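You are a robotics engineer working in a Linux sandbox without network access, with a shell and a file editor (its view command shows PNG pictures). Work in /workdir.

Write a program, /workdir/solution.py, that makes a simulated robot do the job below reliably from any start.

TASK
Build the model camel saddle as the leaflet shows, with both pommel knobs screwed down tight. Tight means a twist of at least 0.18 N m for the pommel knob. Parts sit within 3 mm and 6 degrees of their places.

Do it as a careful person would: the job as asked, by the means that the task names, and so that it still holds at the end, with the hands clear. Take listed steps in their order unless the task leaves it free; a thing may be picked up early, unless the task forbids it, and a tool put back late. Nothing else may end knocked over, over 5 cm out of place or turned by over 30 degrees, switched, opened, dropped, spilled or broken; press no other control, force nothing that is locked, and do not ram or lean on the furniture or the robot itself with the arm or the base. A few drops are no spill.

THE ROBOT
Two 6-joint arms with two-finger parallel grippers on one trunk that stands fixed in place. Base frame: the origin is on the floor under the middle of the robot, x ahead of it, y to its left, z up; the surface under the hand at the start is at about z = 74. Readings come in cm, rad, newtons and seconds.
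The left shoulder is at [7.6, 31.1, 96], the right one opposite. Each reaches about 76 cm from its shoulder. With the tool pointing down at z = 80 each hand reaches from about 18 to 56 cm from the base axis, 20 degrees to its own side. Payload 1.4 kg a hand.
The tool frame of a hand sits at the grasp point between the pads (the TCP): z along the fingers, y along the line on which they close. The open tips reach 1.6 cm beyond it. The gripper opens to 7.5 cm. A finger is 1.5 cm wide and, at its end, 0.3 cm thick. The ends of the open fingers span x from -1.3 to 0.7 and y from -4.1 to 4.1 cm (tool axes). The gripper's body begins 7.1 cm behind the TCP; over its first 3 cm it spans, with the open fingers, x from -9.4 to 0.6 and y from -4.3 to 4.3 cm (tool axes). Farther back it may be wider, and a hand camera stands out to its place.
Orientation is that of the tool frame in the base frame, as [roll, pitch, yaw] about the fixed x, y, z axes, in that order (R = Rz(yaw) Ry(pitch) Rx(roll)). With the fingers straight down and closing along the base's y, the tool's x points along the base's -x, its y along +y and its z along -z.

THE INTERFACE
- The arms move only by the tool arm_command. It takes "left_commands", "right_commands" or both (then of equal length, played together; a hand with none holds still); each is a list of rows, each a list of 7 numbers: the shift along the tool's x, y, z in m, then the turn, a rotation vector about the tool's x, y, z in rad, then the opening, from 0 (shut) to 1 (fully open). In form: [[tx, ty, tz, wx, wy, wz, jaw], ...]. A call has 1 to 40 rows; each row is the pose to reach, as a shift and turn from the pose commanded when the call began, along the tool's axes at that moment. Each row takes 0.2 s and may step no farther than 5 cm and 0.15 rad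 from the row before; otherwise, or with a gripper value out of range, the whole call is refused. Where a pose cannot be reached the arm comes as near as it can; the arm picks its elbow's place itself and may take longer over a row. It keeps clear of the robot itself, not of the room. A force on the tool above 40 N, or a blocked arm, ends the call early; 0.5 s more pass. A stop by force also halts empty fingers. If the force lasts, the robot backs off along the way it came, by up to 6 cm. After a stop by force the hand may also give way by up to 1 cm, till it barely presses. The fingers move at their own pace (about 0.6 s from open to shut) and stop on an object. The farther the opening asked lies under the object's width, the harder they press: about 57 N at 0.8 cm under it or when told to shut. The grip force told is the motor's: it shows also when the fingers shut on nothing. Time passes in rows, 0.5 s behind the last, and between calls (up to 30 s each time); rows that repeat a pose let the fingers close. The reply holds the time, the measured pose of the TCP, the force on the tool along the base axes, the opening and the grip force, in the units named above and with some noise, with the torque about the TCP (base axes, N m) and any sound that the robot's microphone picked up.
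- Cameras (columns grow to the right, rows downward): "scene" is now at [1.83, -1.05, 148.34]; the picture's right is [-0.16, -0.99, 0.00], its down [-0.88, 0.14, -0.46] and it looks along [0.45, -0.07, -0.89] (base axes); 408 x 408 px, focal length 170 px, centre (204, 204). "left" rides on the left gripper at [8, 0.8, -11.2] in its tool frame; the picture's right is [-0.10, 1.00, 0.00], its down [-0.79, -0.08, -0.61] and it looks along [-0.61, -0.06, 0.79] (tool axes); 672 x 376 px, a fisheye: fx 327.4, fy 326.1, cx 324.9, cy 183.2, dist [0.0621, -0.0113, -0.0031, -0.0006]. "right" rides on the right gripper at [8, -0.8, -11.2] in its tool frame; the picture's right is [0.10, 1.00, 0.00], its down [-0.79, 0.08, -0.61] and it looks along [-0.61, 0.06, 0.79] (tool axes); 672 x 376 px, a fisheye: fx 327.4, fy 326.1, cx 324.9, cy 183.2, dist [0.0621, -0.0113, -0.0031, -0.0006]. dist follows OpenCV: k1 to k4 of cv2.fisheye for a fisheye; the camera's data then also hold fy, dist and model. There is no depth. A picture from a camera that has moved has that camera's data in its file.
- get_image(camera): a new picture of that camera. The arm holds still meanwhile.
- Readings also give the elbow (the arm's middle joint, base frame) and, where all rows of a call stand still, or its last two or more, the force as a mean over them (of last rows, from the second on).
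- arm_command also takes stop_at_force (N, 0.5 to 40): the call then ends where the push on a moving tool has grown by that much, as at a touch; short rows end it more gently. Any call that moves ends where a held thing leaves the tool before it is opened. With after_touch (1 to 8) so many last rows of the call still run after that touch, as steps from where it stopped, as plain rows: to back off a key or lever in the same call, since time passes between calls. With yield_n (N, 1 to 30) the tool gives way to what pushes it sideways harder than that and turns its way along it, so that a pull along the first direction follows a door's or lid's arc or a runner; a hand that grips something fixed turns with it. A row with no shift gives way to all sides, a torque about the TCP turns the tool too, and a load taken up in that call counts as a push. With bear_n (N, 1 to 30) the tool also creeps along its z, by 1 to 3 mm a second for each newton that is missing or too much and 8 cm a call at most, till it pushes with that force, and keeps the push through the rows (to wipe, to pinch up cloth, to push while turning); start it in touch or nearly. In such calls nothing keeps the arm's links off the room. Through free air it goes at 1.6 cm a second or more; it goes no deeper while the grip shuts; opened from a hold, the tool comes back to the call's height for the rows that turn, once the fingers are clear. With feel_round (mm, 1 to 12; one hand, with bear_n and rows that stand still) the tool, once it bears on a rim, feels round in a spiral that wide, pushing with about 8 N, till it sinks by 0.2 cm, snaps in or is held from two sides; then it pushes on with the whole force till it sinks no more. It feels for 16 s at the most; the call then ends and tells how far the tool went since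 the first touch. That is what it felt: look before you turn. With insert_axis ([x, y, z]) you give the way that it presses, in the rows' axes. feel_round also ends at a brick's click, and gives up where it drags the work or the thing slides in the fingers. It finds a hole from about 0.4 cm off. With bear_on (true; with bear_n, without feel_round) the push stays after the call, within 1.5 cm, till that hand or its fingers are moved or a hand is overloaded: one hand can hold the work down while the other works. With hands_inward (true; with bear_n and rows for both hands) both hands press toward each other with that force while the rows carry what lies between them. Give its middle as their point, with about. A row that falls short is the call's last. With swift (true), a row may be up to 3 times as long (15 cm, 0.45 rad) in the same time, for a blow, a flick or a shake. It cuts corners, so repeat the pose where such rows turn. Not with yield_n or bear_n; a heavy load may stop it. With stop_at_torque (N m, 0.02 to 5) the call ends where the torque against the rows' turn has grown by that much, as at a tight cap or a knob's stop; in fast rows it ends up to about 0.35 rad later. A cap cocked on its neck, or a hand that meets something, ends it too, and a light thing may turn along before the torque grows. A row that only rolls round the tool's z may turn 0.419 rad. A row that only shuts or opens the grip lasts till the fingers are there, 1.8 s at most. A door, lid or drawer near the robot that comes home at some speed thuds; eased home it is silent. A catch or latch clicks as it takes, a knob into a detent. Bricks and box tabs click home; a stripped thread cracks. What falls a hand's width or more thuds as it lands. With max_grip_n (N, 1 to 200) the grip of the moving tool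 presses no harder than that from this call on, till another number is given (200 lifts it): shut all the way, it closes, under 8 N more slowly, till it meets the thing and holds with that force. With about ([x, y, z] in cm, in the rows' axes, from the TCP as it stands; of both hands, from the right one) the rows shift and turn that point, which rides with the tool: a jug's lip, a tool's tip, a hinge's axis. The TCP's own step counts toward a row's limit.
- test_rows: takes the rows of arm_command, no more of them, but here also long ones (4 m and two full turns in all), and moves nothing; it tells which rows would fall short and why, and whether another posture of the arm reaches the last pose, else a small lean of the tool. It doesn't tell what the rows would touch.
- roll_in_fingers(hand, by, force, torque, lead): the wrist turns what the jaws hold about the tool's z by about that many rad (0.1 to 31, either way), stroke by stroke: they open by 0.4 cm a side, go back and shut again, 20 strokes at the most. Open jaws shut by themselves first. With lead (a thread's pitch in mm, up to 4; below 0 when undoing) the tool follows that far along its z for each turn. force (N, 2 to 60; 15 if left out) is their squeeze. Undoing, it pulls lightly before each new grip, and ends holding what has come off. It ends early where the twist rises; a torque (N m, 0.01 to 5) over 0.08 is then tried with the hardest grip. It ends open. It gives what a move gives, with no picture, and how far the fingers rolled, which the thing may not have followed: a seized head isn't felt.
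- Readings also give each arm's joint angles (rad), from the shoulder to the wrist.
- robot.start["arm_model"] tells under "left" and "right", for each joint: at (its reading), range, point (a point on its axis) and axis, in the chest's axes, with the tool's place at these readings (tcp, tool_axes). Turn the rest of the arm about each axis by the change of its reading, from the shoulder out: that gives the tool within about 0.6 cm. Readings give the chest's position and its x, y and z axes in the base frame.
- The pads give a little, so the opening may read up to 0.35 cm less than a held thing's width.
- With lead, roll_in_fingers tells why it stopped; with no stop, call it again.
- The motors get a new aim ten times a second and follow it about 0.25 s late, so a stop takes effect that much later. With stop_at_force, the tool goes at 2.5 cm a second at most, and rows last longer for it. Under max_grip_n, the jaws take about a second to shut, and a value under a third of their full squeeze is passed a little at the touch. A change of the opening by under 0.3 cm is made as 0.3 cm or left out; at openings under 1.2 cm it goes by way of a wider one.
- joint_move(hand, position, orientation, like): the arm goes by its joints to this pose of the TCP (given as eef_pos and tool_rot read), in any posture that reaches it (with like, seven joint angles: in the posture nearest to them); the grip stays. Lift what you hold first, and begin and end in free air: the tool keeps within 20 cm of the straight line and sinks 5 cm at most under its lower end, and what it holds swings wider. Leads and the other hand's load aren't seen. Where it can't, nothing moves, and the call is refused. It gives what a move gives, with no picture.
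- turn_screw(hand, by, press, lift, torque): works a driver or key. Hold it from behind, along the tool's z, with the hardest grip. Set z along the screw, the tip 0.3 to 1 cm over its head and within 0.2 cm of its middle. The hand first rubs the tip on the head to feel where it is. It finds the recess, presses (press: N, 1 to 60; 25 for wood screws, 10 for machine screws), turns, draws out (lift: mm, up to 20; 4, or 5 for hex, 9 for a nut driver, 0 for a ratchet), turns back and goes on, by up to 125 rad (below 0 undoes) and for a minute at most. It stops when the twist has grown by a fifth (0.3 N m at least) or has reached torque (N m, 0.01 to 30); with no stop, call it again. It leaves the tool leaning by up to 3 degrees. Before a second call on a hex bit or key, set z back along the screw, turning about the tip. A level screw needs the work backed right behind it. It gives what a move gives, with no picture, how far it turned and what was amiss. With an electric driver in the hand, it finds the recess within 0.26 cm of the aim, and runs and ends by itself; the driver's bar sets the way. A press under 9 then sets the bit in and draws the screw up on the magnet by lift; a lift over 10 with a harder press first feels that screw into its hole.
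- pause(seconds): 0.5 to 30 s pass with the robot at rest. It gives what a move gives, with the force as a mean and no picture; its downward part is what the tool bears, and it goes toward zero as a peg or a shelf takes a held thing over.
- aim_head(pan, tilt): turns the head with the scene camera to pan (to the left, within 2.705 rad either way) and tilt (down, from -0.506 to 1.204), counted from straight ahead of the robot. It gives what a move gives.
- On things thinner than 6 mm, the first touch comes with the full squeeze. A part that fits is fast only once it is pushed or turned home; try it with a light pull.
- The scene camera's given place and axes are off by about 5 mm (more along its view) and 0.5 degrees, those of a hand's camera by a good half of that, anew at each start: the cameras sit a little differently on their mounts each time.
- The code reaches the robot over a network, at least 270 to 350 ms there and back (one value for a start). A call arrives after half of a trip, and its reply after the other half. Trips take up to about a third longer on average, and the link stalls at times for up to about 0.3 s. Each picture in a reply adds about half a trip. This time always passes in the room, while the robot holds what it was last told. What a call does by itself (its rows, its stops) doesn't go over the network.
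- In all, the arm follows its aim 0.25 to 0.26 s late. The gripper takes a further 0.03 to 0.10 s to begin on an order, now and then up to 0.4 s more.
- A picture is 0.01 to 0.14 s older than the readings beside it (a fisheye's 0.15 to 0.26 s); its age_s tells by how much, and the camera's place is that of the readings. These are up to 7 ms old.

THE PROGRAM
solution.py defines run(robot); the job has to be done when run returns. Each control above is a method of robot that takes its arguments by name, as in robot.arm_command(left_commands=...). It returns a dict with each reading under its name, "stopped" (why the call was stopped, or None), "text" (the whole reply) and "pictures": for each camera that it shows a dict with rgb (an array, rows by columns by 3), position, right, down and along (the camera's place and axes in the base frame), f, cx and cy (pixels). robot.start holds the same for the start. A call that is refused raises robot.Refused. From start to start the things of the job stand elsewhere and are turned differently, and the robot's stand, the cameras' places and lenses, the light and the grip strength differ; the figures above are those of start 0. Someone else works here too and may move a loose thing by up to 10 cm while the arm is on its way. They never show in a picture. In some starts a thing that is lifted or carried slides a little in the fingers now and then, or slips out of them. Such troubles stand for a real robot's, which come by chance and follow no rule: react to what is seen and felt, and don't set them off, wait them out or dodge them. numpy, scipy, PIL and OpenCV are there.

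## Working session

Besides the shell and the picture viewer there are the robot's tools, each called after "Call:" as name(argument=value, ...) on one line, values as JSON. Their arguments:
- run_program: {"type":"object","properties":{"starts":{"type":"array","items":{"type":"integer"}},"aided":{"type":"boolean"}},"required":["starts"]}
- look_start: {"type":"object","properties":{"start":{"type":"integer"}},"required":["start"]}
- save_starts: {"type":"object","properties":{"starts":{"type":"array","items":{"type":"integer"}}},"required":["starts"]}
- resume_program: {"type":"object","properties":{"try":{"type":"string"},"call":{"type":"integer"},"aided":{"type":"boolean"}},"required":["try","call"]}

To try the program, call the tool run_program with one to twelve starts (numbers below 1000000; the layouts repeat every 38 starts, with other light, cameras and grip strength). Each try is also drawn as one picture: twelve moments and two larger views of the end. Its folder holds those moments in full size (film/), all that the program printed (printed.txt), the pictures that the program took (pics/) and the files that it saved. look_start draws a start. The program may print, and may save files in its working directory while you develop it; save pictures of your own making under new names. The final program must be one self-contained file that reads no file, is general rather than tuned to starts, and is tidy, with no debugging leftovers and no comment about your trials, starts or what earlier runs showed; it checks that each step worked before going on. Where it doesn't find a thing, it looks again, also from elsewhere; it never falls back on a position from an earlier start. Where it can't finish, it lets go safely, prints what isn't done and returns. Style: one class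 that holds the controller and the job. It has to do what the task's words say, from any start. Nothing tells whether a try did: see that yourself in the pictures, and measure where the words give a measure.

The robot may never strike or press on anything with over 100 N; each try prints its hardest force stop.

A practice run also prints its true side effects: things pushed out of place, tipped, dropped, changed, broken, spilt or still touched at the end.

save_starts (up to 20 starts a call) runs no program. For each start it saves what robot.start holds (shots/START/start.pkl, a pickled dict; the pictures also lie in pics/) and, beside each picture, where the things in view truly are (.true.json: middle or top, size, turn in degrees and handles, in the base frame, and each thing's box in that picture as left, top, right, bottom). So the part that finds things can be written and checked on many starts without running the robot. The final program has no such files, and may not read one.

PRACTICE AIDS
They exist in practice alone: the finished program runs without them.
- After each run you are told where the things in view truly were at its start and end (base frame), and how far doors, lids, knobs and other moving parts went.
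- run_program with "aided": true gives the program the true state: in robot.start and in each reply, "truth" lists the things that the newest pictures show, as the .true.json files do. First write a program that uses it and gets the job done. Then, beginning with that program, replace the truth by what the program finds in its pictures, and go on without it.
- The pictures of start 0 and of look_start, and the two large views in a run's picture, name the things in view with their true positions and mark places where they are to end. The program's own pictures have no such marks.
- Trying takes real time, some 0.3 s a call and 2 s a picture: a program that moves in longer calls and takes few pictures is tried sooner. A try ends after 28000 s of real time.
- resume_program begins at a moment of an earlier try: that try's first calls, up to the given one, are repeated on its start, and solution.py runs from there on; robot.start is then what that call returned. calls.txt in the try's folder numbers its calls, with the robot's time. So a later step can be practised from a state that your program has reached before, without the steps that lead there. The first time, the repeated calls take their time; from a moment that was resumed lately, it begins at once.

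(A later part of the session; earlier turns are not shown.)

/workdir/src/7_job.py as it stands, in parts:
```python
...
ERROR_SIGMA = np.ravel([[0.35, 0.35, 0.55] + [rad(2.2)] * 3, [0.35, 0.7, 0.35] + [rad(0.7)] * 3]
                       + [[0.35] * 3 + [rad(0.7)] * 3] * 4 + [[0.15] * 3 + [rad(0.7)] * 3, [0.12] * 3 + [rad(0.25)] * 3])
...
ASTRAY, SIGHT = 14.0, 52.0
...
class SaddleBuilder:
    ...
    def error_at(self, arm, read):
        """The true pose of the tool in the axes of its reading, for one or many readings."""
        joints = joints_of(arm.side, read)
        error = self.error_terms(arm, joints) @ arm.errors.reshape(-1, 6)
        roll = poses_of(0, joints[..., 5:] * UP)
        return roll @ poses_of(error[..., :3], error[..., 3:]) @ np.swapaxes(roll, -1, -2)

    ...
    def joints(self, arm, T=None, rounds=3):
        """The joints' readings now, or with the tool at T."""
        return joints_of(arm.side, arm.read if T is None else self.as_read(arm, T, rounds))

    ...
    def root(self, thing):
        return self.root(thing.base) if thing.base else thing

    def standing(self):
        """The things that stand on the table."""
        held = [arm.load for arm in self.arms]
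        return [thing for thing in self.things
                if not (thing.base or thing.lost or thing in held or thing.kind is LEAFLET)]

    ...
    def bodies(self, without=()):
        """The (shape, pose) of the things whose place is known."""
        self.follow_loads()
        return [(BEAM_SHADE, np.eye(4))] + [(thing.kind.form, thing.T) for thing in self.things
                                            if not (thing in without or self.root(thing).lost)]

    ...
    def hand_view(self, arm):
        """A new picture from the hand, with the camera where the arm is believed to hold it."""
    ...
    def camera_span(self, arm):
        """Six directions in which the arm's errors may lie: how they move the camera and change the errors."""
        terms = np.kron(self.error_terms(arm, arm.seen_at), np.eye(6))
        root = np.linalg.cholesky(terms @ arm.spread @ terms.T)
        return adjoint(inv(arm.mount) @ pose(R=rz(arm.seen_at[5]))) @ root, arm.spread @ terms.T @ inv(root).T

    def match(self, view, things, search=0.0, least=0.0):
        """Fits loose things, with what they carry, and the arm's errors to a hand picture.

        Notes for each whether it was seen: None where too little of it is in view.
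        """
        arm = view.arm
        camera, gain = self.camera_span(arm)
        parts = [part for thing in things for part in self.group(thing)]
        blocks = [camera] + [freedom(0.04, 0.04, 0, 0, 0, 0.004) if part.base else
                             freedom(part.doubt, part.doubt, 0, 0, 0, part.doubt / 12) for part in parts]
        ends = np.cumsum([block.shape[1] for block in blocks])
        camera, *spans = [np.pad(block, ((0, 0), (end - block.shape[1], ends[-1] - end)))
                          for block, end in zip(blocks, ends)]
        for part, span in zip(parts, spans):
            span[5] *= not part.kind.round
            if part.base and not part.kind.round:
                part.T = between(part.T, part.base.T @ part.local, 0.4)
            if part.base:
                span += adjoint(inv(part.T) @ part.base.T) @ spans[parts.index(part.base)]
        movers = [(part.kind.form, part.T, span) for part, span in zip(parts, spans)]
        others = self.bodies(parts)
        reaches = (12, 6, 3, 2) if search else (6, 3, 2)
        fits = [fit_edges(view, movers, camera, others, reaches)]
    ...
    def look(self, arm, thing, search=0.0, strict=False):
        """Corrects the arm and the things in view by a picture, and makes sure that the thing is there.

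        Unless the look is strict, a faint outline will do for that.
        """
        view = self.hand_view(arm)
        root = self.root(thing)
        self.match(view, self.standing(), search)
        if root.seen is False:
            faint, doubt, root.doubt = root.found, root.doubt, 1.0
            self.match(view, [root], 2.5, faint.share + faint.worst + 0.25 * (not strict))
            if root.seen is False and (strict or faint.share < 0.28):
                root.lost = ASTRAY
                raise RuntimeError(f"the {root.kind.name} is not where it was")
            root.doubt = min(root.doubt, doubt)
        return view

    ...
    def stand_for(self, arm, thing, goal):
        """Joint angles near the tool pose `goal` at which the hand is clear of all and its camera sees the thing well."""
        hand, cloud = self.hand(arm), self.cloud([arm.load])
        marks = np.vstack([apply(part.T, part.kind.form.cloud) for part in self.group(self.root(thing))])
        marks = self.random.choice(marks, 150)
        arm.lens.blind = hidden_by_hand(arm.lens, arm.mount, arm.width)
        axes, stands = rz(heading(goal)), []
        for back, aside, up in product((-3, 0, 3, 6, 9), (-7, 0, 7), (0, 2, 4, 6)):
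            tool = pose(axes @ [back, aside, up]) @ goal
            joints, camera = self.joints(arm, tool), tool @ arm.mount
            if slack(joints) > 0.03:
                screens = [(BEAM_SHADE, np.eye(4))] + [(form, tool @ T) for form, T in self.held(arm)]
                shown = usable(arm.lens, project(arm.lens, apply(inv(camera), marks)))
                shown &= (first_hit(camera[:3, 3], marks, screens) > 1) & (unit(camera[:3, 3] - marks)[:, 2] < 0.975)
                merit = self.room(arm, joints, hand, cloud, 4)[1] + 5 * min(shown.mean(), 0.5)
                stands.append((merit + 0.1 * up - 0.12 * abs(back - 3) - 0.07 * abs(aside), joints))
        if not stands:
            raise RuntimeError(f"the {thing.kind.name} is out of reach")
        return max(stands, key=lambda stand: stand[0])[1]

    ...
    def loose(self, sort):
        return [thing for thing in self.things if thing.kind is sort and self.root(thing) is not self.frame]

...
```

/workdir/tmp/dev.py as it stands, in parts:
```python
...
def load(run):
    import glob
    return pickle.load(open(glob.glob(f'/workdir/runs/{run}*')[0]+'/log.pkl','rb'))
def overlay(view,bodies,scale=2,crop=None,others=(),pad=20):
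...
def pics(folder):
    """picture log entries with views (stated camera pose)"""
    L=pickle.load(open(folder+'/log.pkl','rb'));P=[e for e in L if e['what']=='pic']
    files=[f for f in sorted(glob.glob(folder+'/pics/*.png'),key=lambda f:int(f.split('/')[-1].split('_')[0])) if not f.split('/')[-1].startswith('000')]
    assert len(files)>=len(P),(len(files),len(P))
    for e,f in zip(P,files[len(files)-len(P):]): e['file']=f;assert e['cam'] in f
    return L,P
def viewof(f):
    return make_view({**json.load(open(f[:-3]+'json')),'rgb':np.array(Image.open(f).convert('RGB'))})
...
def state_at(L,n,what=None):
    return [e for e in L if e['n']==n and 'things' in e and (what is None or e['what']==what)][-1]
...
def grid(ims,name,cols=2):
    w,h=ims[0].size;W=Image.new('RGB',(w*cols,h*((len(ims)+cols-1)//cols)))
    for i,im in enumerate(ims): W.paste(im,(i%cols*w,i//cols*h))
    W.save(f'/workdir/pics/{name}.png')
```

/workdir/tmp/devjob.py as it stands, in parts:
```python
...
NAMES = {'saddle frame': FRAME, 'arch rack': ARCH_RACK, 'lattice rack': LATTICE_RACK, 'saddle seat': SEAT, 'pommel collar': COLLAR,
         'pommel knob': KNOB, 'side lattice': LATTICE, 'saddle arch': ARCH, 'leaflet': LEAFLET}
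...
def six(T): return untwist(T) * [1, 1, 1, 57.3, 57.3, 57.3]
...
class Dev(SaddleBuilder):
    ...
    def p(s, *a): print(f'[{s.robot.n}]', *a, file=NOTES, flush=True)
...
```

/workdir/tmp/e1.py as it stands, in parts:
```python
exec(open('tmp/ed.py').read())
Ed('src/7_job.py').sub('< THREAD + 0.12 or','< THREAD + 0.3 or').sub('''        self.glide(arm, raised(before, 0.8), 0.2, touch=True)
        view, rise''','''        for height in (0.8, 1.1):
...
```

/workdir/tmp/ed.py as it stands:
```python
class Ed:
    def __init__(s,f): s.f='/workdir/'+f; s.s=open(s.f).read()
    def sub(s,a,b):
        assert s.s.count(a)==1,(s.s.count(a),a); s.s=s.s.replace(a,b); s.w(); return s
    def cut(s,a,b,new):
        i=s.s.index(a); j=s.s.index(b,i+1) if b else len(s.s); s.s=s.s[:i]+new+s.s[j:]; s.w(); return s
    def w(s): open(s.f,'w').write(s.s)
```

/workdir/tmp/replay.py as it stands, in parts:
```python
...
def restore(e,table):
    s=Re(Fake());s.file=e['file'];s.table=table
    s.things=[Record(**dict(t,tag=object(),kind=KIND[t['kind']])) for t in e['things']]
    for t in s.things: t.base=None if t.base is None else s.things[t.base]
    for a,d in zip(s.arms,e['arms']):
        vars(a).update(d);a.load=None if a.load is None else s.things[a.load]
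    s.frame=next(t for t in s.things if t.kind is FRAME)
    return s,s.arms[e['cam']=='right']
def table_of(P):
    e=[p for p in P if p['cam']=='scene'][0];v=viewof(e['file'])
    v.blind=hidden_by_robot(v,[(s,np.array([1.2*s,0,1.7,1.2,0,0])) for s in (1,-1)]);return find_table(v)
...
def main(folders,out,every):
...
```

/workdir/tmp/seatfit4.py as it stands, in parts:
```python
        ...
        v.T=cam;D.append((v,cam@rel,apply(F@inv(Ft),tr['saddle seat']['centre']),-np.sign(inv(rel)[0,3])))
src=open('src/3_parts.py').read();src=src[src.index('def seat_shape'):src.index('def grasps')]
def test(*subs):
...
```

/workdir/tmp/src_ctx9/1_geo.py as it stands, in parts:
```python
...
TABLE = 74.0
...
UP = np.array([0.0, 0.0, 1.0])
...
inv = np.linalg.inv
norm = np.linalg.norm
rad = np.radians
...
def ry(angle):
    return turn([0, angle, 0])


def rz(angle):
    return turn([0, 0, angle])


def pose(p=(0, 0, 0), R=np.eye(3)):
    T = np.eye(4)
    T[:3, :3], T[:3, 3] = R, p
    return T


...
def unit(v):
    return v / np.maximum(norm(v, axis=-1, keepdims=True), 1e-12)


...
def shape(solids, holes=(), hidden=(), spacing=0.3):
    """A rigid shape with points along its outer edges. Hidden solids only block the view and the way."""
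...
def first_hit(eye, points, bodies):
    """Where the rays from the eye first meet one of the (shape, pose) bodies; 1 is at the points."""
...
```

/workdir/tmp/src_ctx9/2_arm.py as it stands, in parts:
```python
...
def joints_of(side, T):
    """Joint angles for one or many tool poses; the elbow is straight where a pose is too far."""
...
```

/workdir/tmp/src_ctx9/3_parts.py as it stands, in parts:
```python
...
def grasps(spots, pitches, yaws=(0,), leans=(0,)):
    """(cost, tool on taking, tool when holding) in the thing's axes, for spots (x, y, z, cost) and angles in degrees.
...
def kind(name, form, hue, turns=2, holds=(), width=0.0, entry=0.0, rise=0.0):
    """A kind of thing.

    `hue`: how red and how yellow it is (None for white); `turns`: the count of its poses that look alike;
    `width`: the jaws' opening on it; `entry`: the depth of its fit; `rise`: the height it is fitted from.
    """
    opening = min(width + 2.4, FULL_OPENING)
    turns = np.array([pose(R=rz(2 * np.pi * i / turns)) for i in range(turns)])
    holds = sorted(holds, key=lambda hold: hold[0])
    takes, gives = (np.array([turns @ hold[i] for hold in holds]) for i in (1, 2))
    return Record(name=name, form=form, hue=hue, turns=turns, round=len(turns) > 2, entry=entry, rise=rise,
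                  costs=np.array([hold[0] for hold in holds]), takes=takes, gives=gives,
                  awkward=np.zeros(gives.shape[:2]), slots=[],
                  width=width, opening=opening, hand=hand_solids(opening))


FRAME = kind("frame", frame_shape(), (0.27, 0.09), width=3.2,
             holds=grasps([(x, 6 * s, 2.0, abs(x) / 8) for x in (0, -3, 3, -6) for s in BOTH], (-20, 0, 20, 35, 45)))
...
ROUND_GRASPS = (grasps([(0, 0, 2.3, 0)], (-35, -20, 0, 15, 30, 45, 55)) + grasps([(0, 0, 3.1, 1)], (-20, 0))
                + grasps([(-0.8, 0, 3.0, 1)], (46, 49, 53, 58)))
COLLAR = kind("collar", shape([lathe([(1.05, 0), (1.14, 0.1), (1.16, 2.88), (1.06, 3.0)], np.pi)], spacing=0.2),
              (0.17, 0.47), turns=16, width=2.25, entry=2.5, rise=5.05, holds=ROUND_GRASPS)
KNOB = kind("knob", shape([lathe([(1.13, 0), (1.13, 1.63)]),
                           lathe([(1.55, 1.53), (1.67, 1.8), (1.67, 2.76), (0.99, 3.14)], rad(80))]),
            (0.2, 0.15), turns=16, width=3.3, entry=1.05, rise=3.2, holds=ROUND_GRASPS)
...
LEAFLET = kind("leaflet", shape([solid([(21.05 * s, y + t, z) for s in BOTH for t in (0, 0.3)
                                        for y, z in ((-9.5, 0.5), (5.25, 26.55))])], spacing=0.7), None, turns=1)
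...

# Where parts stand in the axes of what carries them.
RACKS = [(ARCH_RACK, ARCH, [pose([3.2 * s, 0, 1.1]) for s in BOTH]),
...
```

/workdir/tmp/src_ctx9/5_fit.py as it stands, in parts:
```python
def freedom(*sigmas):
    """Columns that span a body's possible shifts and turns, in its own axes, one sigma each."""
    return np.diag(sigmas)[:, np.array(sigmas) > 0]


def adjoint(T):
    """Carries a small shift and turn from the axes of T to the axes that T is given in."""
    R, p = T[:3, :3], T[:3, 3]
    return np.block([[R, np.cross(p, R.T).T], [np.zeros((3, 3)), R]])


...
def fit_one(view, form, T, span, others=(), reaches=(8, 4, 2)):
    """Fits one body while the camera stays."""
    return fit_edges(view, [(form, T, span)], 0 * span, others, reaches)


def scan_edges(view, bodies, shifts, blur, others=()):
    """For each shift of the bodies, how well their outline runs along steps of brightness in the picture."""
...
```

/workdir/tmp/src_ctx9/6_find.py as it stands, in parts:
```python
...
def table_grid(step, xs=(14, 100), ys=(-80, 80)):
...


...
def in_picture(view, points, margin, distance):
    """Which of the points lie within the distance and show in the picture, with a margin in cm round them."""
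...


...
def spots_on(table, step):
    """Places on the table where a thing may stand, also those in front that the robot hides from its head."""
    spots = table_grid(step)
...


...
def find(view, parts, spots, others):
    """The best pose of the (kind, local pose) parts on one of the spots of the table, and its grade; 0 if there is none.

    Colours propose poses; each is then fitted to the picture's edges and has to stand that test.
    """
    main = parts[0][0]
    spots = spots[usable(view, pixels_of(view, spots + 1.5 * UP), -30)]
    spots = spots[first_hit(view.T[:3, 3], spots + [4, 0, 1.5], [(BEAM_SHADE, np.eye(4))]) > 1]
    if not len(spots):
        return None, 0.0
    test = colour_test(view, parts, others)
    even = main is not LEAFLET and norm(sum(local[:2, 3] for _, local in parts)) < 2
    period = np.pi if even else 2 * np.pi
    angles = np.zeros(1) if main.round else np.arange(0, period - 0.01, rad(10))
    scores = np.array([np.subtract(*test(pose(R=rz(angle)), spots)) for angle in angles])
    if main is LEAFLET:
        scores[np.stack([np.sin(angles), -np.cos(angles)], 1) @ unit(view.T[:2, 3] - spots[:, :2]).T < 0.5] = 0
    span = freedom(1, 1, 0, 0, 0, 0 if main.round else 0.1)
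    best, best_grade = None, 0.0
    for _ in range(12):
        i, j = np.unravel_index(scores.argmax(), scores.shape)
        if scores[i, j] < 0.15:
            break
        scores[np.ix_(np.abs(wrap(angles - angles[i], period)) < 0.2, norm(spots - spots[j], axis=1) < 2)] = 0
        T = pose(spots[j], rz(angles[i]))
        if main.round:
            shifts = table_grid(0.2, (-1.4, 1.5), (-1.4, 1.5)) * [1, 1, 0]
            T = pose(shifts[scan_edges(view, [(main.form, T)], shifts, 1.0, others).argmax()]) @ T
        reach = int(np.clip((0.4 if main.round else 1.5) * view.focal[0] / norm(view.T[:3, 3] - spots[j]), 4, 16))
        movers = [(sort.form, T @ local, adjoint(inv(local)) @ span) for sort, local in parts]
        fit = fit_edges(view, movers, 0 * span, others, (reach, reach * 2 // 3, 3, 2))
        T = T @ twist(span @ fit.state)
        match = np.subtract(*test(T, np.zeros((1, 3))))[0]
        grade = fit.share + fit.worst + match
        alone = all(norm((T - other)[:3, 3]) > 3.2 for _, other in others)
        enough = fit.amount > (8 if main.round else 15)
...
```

View /workdir/pics/a504.png

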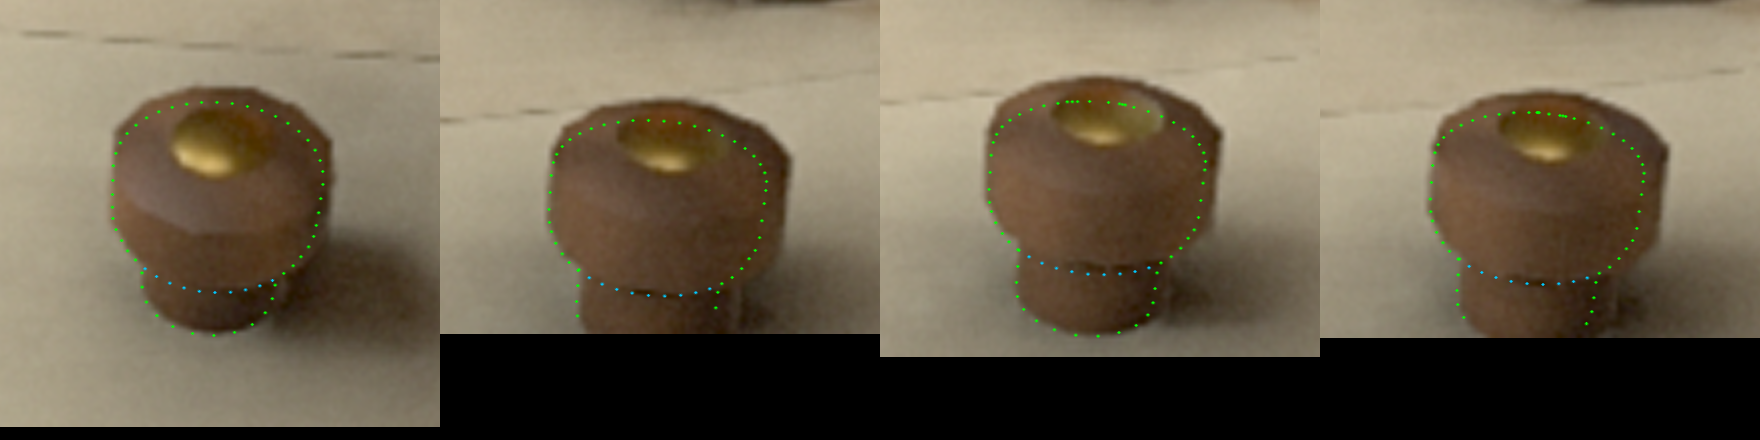

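```bash
cd /workdir && cat > tmp/k504.py <<'E'
exec(open('tmp/replay.py').read().split("if __name__")[0])
d='runs/033_start504'
L,P=pics(d);tab=table_of(P);ims=[]
for n in (642,650,658,674,690):
  e=[p for p in P if p['n']==n][0]
  for k in (0,2,3,5):
    s,arm=restore(e,tab);v=s.hand_view(arm);t=s.loose(KNOB)[0]
    if not k:
        print('err',six(s.error_at(arm,arm.read)),'sig',np.sqrt((s.camera_span(arm)[0]**2).sum(1))*[1,1,1,57,57,57],'joints',s.joints(arm))
        f=fit_one(v,KNOB.form,pose([1,-1.3,0])@t.T,freedom(3,3,3,0,0,0),(),(16,12,6,3,2));print(' free',f.share,f.poses[0][:3,3])
        w=viewof(e['file']);print(' raw',(w.T@inv(v.T)@f.poses[0])[:3,3])
    arm.spread[-6:,-6:]+=np.diag((k*ERROR_SIGMA[-6:])**2)
    s.match(v,[t],2.5);f=s.last_fit
    print(n,k,round(f.share,2),round(f.worst,2),f.state,f.poses[0][:3,3])
print(arm.errors.reshape(-1,6)/ERROR_SIGMA.reshape(-1,6))
E
python3 tmp/k504.py; grep calib runs/033_start504/notes.txt
```

```text
err [-0.97  0.29  0.18  0.59  2.96  1.69] sig [0.25 0.24 0.22 0.43 0.44 0.44] joints [-0.2   0.97  0.97  0.63  0.11  0.19]
 free 0.7708506117937207 [ 66.73 -40.86  75.17]
 raw [ 66.18 -41.27  74.95]
642 0 0.42 0.36 [ 1.35  1.01 -0.18 -0.52  0.45  0.24  1.45 -1.7   0.  ] [ 67.35 -40.48  74.  ]
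642 2 0.7 0.67 [ 1.73  1.06  2.65 -0.4   0.47  0.11 -0.07 -1.26  0.  ] [ 66.89 -40.35  74.  ]
642 3 0.74 0.7 [ 1.36  1.05  2.21 -0.37  0.36  0.07 -0.11 -0.92  0.  ] [ 66.88 -40.25  74.  ]
642 5 0.76 0.71 [ 0.89  0.89  1.58 -0.27  0.26  0.01 -0.1  -0.49  0.  ] [ 66.88 -40.12  74.  ]
err [-0.9   0.42  0.11  1.67  2.51  1.53] sig [0.28 0.27 0.24 0.5  0.5  0.49] joints [-0.14  0.8   1.42  0.1  -0.16 -0.15]
 free 0.7663986813787833 [ 66.35 -40.85  75.6 ]
 raw [ 65.74 -41.11  75.06]
650 0 0.32 0.27 [ 0.73  0.04  0.41 -0.11  0.15  0.1   1.02 -0.05  0.  ] [ 68.03 -41.26  74.  ]
650 2 0.36 0.31 [-0.66  0.06 -0.12 -0.07 -0.2   0.09 -1.19 -0.02  0.  ] [ 65.82 -41.24  74.  ]
650 3 0.73 0.71 [ 2.24  0.34  2.6  -0.11  0.37  0.08 -0.45  0.32  0.  ] [ 66.56 -40.89  74.  ]
650 5 0.76 0.72 [ 1.46  0.16  1.92 -0.13  0.15  0.13 -0.42  0.28  0.  ] [ 66.6  -40.93  74.  ]
err [-0.89  0.38  0.14  1.7   2.55  1.56] sig [0.28 0.27 0.24 0.5  0.5  0.49] joints [-0.12  0.78  1.45  0.09 -0.17 -0.15]
 free 0.7813399966216446 [ 66.3  -41.07  75.56]
 raw [ 65.81 -41.34  75.07]
658 0 0.39 0.33 [ 0.57  0.33  0.11 -0.28  0.13  0.21  1.02 -1.5   0.  ] [ 68.02 -41.56  74.  ]
658 2 0.39 0.32 [ 0.66  0.42  0.07 -0.33  0.13  0.26  0.9  -1.38  0.  ] [ 67.9  -41.43  74.  ]
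658 3 0.74 0.71 [ 2.19  0.8   2.35 -0.22  0.43  0.11 -0.45 -0.85  0.  ] [ 66.55 -40.91  74.  ]
658 5 0.77 0.72 [ 1.45  0.76  1.66 -0.17  0.21  0.06 -0.42 -0.71  0.  ] [ 66.58 -40.76  74.  ]
err [-0.9   0.39  0.15  1.68  2.6   1.57] sig [0.27 0.27 0.24 0.49 0.49 0.48] joints [-0.12  0.77  1.46  0.1  -0.17 -0.15]
 free 0.8292029612348109 [ 66.37 -41.1   75.53]
 raw [ 65.81 -41.29  75.07]
674 0 0.39 0.36 [ 0.86  0.35  0.42 -0.26  0.19  0.19  1.04 -1.36  0.  ] [ 67.79 -41.54  74.  ]
674 2 0.42 0.4 [ 1.53  0.58  1.23 -0.11  0.39  0.06  0.44 -1.12  0.  ] [ 67.19 -41.31  74.  ]
674 3 0.82 0.8 [ 2.26  0.73  2.38 -0.31  0.26  0.23 -0.26 -0.73  0.  ] [ 66.49 -40.92  74.  ]
674 5 0.83 0.82 [ 1.53  0.67  1.64 -0.25  0.    0.22 -0.23 -0.61  0.  ] [ 66.52 -40.79  74.  ]
err [-0.89  0.39  0.16  1.68  2.63  1.55] sig [0.28 0.27 0.24 0.49 0.49 0.49] joints [-0.12  0.76  1.47  0.08 -0.17 -0.15]
 free 0.7828811976315915 [ 66.3  -41.05  75.54]
 raw [ 65.81 -41.28  75.07]
690 0 0.4 0.32 [ 0.48  0.22 -0.18 -0.23  0.17  0.19  1.62 -1.42  0.  ] [ 68.06 -41.56  74.  ]
690 2 0.36 0.27 [ 1.73  0.59  1.37 -0.06  0.29  0.01  0.5  -1.06  0.  ] [ 66.95 -41.2   74.  ]
690 3 0.76 0.74 [ 2.31  0.71  2.24 -0.21  0.48  0.1  -0.04 -0.75  0.  ] [ 66.41 -40.89  74.  ]
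690 5 0.78 0.76 [ 1.59  0.65  1.54 -0.2   0.3   0.08 -0.08 -0.61  0.  ] [ 66.36 -40.75  74.  ]
[[-1.88 -0.11  0.13  0.64  1.22  0.8 ]
 [ 3.18 -2.2   0.07  1.04  0.27 -0.3 ]
 [-0.56  0.5  -0.41 -0.05 -0.32 -0.35]
 [-0.92 -0.76 -1.06  0.22 -0.68 -0.22]
 [ 0.15 -0.26 -0.5   0.09 -0.35  0.21]
 [-0.14  0.07 -0.09 -0.02  0.17  0.25]
 [ 0.3   0.01 -0.65 -0.08  0.11  0.03]
 [ 7.81  3.11  7.54 -1.    1.46  0.4 ]]
[13] calib l [-0.07  0.1  -0.39] err [-0.2  0.3 -0.2 -0.1  0.1 -1.1]
[23] calib r [0.08 0.1  0.21] err [-0.4 -1.3  0.2  3.2  1.4  1.5]
```

```bash
cd /workdir && cat > tmp/loose.py <<'E'
exec(open('tmp/replay.py').read().split("if __name__")[0])
out=[]
for d in sorted(glob.glob('runs/'+sys.argv[1])):
    L,P=pics(d);tab=table_of(P);M={e['n'] for e in L if e['what']=='match'}
    for e in [e for e in P if e['n'] in M and e['cam']!='scene']:
        A=e['arms'][e['cam']=='right']
        if norm(joints_of(A['side'],A['read'])-A['seen_at'])<.6 or not A['calibrated']: continue
        if norm((joints_of(A['side'],A['read'])-A['seen_at'])[:5])<.3: continue
        r=[]
        for k in (0,2,5):
            s,arm=restore(e,tab);v=s.hand_view(arm);C=v.T
            if not s.standing(): break
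            arm.spread[-6:,-6:]+=np.diag((k*ERROR_SIGMA[-6:])**2)
            s.match(v,s.standing(),2.5);f=s.last_fit
            r.append([f.share,f.amount,(f.camera-C)[2,3],norm(f.state[:6])])
        if r: out.append((d,e['n'],np.array(r)))
pickle.dump(out,open(sys.argv[2],'wb'))
E
export OMP_NUM_THREADS=1 OPENBLAS_NUM_THREADS=1
(timeout 560 python3 tmp/loose.py '033_start50[1-4]' tmp/l1.pkl & timeout 560 python3 tmp/loose.py '033_start50[6-9]' tmp/l2.pkl; wait)
python3 - <<'E'
import pickle,numpy as np
np.set_printoptions(precision=2,suppress=True,linewidth=200)
o=pickle.load(open('tmp/l1.pkl','rb'))+pickle.load(open('tmp/l2.pkl','rb'))
R=np.array([r for _,_,r in o]);print(len(R))
print('share',R[:,:,0].mean(0),'dz sd',R[:,:,2].std(0),'norm',np.percentile(R[:,0,3],[50,90,99]))
for d,n,r in o:
    if abs(r[2,0]-r[0,0])>.08: print(d[-3:],n,r[:,0],int(r[0,1]),r[:,2])
E
```

```text
233
share [0.77 0.77 0.79] dz sd [0.18 0.24 0.33] norm [1.16 2.06 4.16]
504 650 [0.32 0.36 0.76] 41 [-0.18  0.15 -1.5 ]
504 658 [0.39 0.39 0.77] 42 [-0.12 -0.17 -1.41]
504 666 [0.37 0.7  0.76] 41 [-0.24 -1.29 -1.41]
504 674 [0.39 0.42 0.83] 50 [-0.21 -0.63 -1.49]
504 682 [0.35 0.74 0.79] 45 [-0.21 -1.34 -1.47]
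504 690 [0.4  0.36 0.78] 43 [-0.04 -0.73 -1.38]
504 698 [0.31 0.35 0.78] 36 [-0.2  -0.45 -1.38]
504 706 [0.42 0.43 0.81] 43 [-0.22 -0.3  -1.43]
```

```bash
cd /workdir && python3 - <<'E'
exec(open('tmp/ed.py').read())
e=Ed('src/3_parts.py')
e.sub('''awkward=np.zeros(gives.shape[:2]), slots=[],''','''awkward=np.zeros(gives.shape[:2]), slots=[], falls=[],''')
e.sub('''                + grasps([(-0.8, 0, 3.0, 1)], (46, 49, 53, 58)))''','''                + grasps([(-0.8, 0, 3.0, 1)], (46, 49, 53, 58)) + grasps([(0.45, 0, 2.9, 4)], (-38,))
                + grasps([(-0.3, 0, 1.5, 4)], (110, 125, 140)))''')
e.sub('''# Where parts stand in the axes''','''# How round parts may lie after a fall: on their side or, a knob, on its head.
COLLAR.falls = [pose([-1.5, 0, 1.15], ry(rad(90)))]
KNOB.falls = [pose([-1.5, 0, 1.07], ry(rad(72))), pose([0, 0, 3.14], ry(np.pi))]

# Where parts stand in the axes''')
e.sub('''FRAME = kind("frame"''','''def on_end(sort, T):
    """Whether a thing at this pose looks alike from all sides."""
    return sort.round and abs(T[2, 2]) > 0.9


FRAME = kind("frame"''')
e=Ed('src/6_find.py')
e.sub('''    main = parts[0][0]
''','''    main, alike = parts[0][0], on_end(*parts[0])
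''')
e.sub('''even = main is not LEAFLET and''','''even = main not in (LEAFLET, KNOB) and''')
e.sub('''    angles = np.zeros(1) if main.round else np.arange(0, period - 0.01, rad(10))''','''    step = rad(30 if main.round else 10)
    angles = np.zeros(1) if alike else np.arange(0, period - 0.01, step)''')
e.sub('''0 if main.round else 0.1)''','''0 if alike else 0.57 * step)''')
e.sub('''period)) < 0.2, norm''','''period)) < 1.1 * step, norm''')
e=Ed('src/7_job.py')
e.sub('''                             freedom(part.doubt, part.doubt, 0, 0, 0, part.doubt / 12) for part in parts]''','''                             adjoint(pose(R=part.T[:3, :3].T)) @ freedom(1, 1, 0, 0, 0, 0.3 if part.kind.round else 1 / 12)
                             * part.doubt for part in parts]''')
e.sub('''span[5] *= not part.kind.round''','''span[5] *= not on_end(part.kind, part.T)''')
e.sub('''            faint, doubt, root.doubt = root.found, root.doubt, 1.0
''','''            faint, doubt, root.doubt = root.found, root.doubt, 1.0
            arm.spread[-6:, -6:] += strict * np.diag((5 * ERROR_SIGMA[-6:]) ** 2)
''')
e.sub('''5 * min(shown.mean(), 0.5)''','''2.5 * min(shown.mean() / enough, 1)''')
e.sub('''        marks = self.random.choice(marks, 150)
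''','''        marks = self.random.choice(marks, 150) + self.random.normal(0, 0.5, (150, 3))
        enough = 1.0 if self.root(thing).kind.round else 0.5
''')
E
cat > tmp/rests.py <<'E'
# grades of each rest pose for round parts in hand pictures
exec(open('tmp/replay.py').read().split("if __name__")[0])
out=[]
for d in sys.argv[2:]:
    d='runs/'+d;L,P=pics(d);tab=table_of(P);last={}
    for e in P:
        if e['cam']=='scene' or not e['arms'][e['cam']=='right']['calibrated']: continue
        st=dict(state_at(L,e['n']),file=e['file'],cam=e['cam']);s,arm=restore(st,tab);v=s.hand_view(arm)
        for t in e['truth'] or []:
            k=NAMES.get(t['name'])
            if not(k and k.round and t['centre'][2]<75.8): continue
            c=np.array([*t['centre'][:2],TABLE]);key=(tuple(c.round()),t['tilt'])
            if not in_picture(v,c[None]+1.5*UP,2,SIGHT)[0] or any(norm(v.T[:3,3]-q)<6 for q in last.get(key,[])): continue
            others=s.bodies([x for x in s.things if x.kind.round and norm((x.T[:3,3]-c)[:2])<4])
            if first_hit(v.T[:3,3],c[None]+1.5*UP,[(Record(solids=[f.hull]),T) for f,T in others])[0]<1: continue
            last.setdefault(key,[]).append(v.T[:3,3])
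            sp=spots_on(tab,.8);sp=sp[norm(sp-c,axis=1)<6];t0=time.time()
            R=[find(v,[(k,r)],sp,others) for r in [np.eye(4)]+k.falls]
            print(d[-3:],e['n'],k.name,t['tilt'],f"d{norm(v.T[:3,3]-c):.0f} s{unit(v.T[:3,3]-c)[2]:.2f}",np.array([g for _,g in R]),f'{time.time()-t0:.1f}s',flush=True)
E
export OMP_NUM_THREADS=1 OPENBLAS_NUM_THREADS=1
(python3 tmp/rests.py x 032_start456 > tmp/o1.txt 2>&1 & python3 tmp/rests.py x 032_start467 > tmp/o2.txt 2>&1; wait); cat tmp/o1.txt tmp/o2.txt | sort -k3,4 | awk '$4>5'; echo;  cat tmp/o1.txt tmp/o2.txt | awk '$4<=5' | sort -k3,3 | awk 'NR%2==0' | head -40
```

```text
456 159 collar 90 d32 s0.89 [0.   1.89] 0.3s
456 201 collar 90 d32 s1.00 [0. 0.] 0.2s
456 239 collar 90 d40 s0.92 [0. 0.] 0.2s
456 241 collar 90 d34 s0.89 [0.   2.14] 0.2s
456 252 collar 90 d37 s0.80 [0.   1.87] 0.2s
467 144 collar 90 d26 s0.98 [0.  1.7] 0.2s
467 173 collar 90 d29 s0.92 [0.   2.07] 0.2s
467 204 collar 90 d40 s0.87 [0. 0.] 0.2s
467 206 collar 90 d33 s0.85 [0.   2.27] 0.2s
467 224 collar 90 d41 s0.92 [0.   1.28] 0.2s
467 115 knob 180 d28 s0.96 [1.76 0.   2.1 ] 0.3s
467 115 knob 180 d36 s0.75 [1.72 1.87 0.  ] 0.4s
467 144 knob 180 d32 s0.80 [0. 0. 0.] 0.4s
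467 151 knob 180 d39 s0.56 [1.53 1.59 2.45] 0.4s
467 151 knob 180 d50 s0.45 [0.   1.59 1.76] 0.4s
467 155 knob 180 d36 s0.43 [0.   0.   2.34] 0.5s
467 173 knob 180 d45 s0.59 [1.72 1.83 2.43] 0.4s
467 180 knob 180 d35 s0.80 [1.62 1.52 2.05] 0.4s
467 87 knob 180 d30 s0.89 [1.5 0.  0. ] 0.3s
456 102 knob 72 d27 s0.95 [0.   2.13 0.  ] 0.3s
456 102 knob 72 d35 s0.74 [1.42 1.93 0.  ] 0.3s
456 209 knob 72 d30 s0.88 [1.63 0.   0.  ] 0.4s
456 213 knob 72 d25 s0.85 [0. 0. 0.] 0.4s
456 224 knob 72 d27 s0.80 [0. 0. 0.] 0.5s
456 231 knob 72 d36 s0.86 [1.64 1.87 0.  ] 0.5s
456 72 knob 72 d19 s0.94 [0.   1.75 0.  ] 0.4s

456 111 collar 0 d18 s0.89 [2.03 0.  ] 0.2s
456 130 collar 0 d42 s0.67 [2.25 2.36] 0.3s
456 138 collar 0 d18 s0.90 [2.05 0.  ] 0.2s
456 178 collar 0 d26 s0.98 [1.85 0.  ] 0.2s
456 40 collar 0 d46 s0.69 [2.06 2.3 ] 0.3s
456 50 collar 0 d52 s0.64 [2.3  2.48] 0.3s
467 124 collar 0 d39 s0.59 [2.27 2.15] 0.3s
467 144 collar 0 d38 s0.68 [2.35 2.11] 0.3s
467 155 collar 0 d18 s0.89 [1.98 0.  ] 0.2s
467 48 collar 0 d39 s0.90 [1.8 0. ] 0.2s
467 61 collar 0 d36 s0.63 [2.32 2.31] 0.3s
456 27 knob 0 d41 s0.81 [2.05 1.46 1.42] 0.4s
456 43 knob 0 d36 s0.81 [2.05 0.   0.  ] 0.4s
456 55 knob 0 d24 s0.95 [1.76 0.   0.  ] 0.5s
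456 80 knob 0 d24 s0.90 [1.9 0.  0. ] 0.5s
467 26 knob 0 d41 s0.80 [2.18 1.52 1.26] 0.5s
467 31 knob 0 d51 s0.67 [2.56 2.13 1.57] 0.4s
467 43 knob 0 d38 s0.86 [2.14 1.46 1.27] 0.4s
467 48 knob 0 d48 s0.74 [2.46 1.94 0.  ] 0.4s
467 53 knob 0 d18 s0.92 [1.96 0.   0.  ] 0.3s
467 61 knob 0 d29 s0.79 [2.3  1.57 0.  ] 0.4s
467 63 knob 0 d23 s0.72 [2.31 1.63 0.  ] 0.4s
467 97 knob 0 d19 s0.89 [1.7 0.  0. ] 0.4s
```

```bash
cd /workdir && cat > tmp/rests2.py <<'E'
exec(open('tmp/replay.py').read().split("if __name__")[0])
ims=[]
for d,ns in (('032_start456',(72,102,201,209,213,224,239)),('032_start467',(87,115,144,204))):
    d='runs/'+d;L,P=pics(d);tab=table_of(P)
    for e in P:
        if e['n'] not in ns: continue
        st=dict(state_at(L,e['n']),file=e['file'],cam=e['cam']);s,arm=restore(st,tab);v=s.hand_view(arm)
        for t in e['truth'] or []:
            k=NAMES.get(t['name'])
            if not(k and k.round and t['centre'][2]<75.8 and t['tilt']>5): continue
            c=np.array([*t['centre'][:2],TABLE])
            if not in_picture(v,c[None]+1.5*UP,2,SIGHT)[0]: continue
            r=k.falls[t['tilt']>100];F=[]
            for a in np.arange(0,6.28,.4) if t['tilt']<100 else [0]:
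                T=pose(c,rz(a))@r;sh=table_grid(0.2,(-2.4,2.5),(-2.4,2.5))*[1,1,0]
                T=pose(sh[scan_edges(v,[(k.form,T)],sh,1.).argmax()])@T
                F.append(fit_one(v,k.form,T,adjoint(pose(R=T[:3,:3].T))@freedom(1,1,.01,0,0,.3),(),(5,3,2)))
            f=max(F,key=grade_of);w=Record(**vars(v));w.rgb=(255*(v.rgb/255.)**.6).astype(np.uint8)
            im=np.array(overlay(w,[(k.form,f.poses[0])],4,crop=(320,320)));cv2.putText(im,f"{e['n']} {t['tilt']} {f.share:.2f}/{f.worst:.2f}",(4,16),0,.55,(255,255,0),2);ims.append(Image.fromarray(im))
grid(ims,'rests',5)
E
python3 tmp/rests2.py
```

```text
(no output)
```

View /workdir/pics/rests.png

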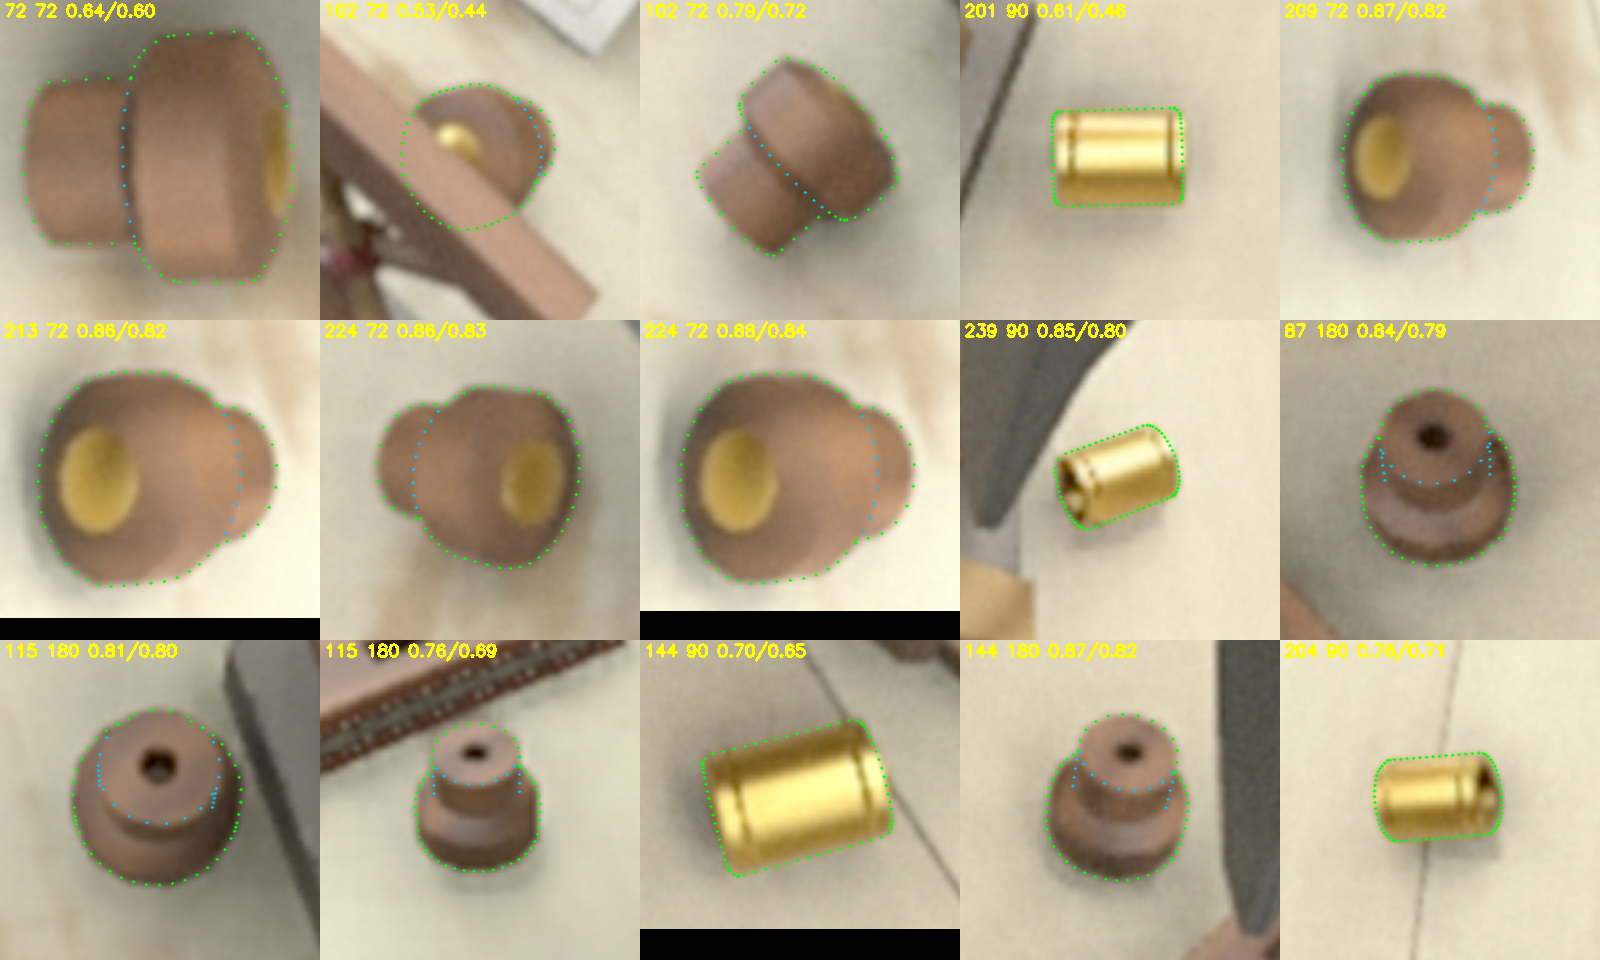

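```bash
cd /workdir && python3 - <<'E'
exec(open('tmp/ed.py').read())
e=Ed('src/6_find.py')
e.sub('''    main, alike = parts[0][0], on_end(*parts[0])
''','''    main, rest = parts[0]
''')
e.sub('np.zeros(1) if alike else','np.zeros(1) if on_end(main, rest) else')
e.sub('0 if alike else','0 if on_end(main, rest) else')
e.sub('scan_edges(view, [(main.form, T)], shifts','scan_edges(view, [(main.form, T @ rest)], shifts')
E
export OMP_NUM_THREADS=1 OPENBLAS_NUM_THREADS=1
(python3 tmp/rests.py x 032_start456 > tmp/o1.txt 2>&1 & python3 tmp/rests.py x 032_start467 > tmp/o2.txt 2>&1; wait); cat tmp/o1.txt tmp/o2.txt | sort -k3,4 | awk '$4>5'; echo;  cat tmp/o1.txt tmp/o2.txt | awk '$4<=5' | sort -k3,3 | awk 'NR%2==0' | head -40
```

```text
456 159 collar 90 d32 s0.89 [0.   1.89] 0.2s
456 201 collar 90 d32 s1.00 [0. 0.] 0.2s
456 239 collar 90 d40 s0.92 [0.   2.15] 0.2s
456 241 collar 90 d34 s0.89 [0.   2.14] 0.2s
456 252 collar 90 d37 s0.80 [0.   1.96] 0.2s
467 144 collar 90 d26 s0.98 [0. 0.] 0.2s
467 173 collar 90 d29 s0.92 [0.   2.07] 0.2s
467 204 collar 90 d40 s0.87 [0.   2.03] 0.2s
467 206 collar 90 d33 s0.85 [0.   2.25] 0.2s
467 224 collar 90 d41 s0.92 [0.   1.73] 0.3s
467 115 knob 180 d28 s0.96 [1.76 0.   2.1 ] 0.3s
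467 115 knob 180 d36 s0.75 [1.72 1.9  2.23] 0.5s
467 144 knob 180 d32 s0.80 [0.   1.87 2.34] 0.4s
467 151 knob 180 d39 s0.56 [1.53 1.59 2.45] 0.5s
467 151 knob 180 d50 s0.45 [0.   1.87 1.77] 0.5s
467 155 knob 180 d36 s0.43 [0.   1.49 2.34] 0.5s
467 173 knob 180 d45 s0.59 [1.72 1.83 2.43] 0.5s
467 180 knob 180 d35 s0.80 [1.62 1.53 2.05] 0.4s
467 87 knob 180 d30 s0.89 [1.5  0.   2.17] 0.3s
456 102 knob 72 d27 s0.95 [0.   2.13 0.  ] 0.3s
456 102 knob 72 d35 s0.74 [1.42 1.93 0.  ] 0.3s
456 209 knob 72 d30 s0.88 [1.63 1.69 0.  ] 0.4s
456 213 knob 72 d25 s0.85 [0.   1.82 0.  ] 0.4s
456 224 knob 72 d27 s0.80 [0.   2.33 0.  ] 0.5s
456 231 knob 72 d36 s0.86 [1.64 2.33 0.  ] 0.5s
456 72 knob 72 d19 s0.94 [0.   1.75 0.  ] 0.3s

456 111 collar 0 d18 s0.89 [2.03 0.  ] 0.2s
456 130 collar 0 d42 s0.67 [2.25 2.37] 0.3s
456 138 collar 0 d18 s0.90 [2.05 0.  ] 0.2s
456 178 collar 0 d26 s0.98 [1.85 0.  ] 0.2s
456 40 collar 0 d46 s0.69 [2.06 2.29] 0.3s
456 50 collar 0 d52 s0.64 [2.3  2.48] 0.3s
467 124 collar 0 d39 s0.59 [2.27 2.15] 0.3s
467 144 collar 0 d38 s0.68 [2.35 2.09] 0.3s
467 155 collar 0 d18 s0.89 [1.98 0.  ] 0.2s
467 48 collar 0 d39 s0.90 [1.8 0. ] 0.2s
467 61 collar 0 d36 s0.63 [2.32 2.31] 0.3s
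456 27 knob 0 d41 s0.81 [2.05 1.46 1.41] 0.5s
456 43 knob 0 d36 s0.81 [2.05 0.   0.  ] 0.4s
456 55 knob 0 d24 s0.95 [1.76 0.   0.  ] 0.4s
456 80 knob 0 d24 s0.90 [1.9 0.  0. ] 0.5s
467 26 knob 0 d41 s0.80 [2.18 1.52 1.26] 0.5s
467 31 knob 0 d51 s0.67 [2.56 2.2  1.57] 0.5s
467 43 knob 0 d38 s0.86 [2.14 1.46 1.27] 0.4s
467 48 knob 0 d48 s0.74 [2.46 1.96 0.  ] 0.4s
467 53 knob 0 d18 s0.92 [1.96 0.   0.  ] 0.3s
467 61 knob 0 d29 s0.79 [2.3  1.56 0.  ] 0.4s
467 63 knob 0 d23 s0.72 [2.31 0.   0.  ] 0.5s
467 97 knob 0 d19 s0.89 [1.7 0.  0. ] 0.4s
```

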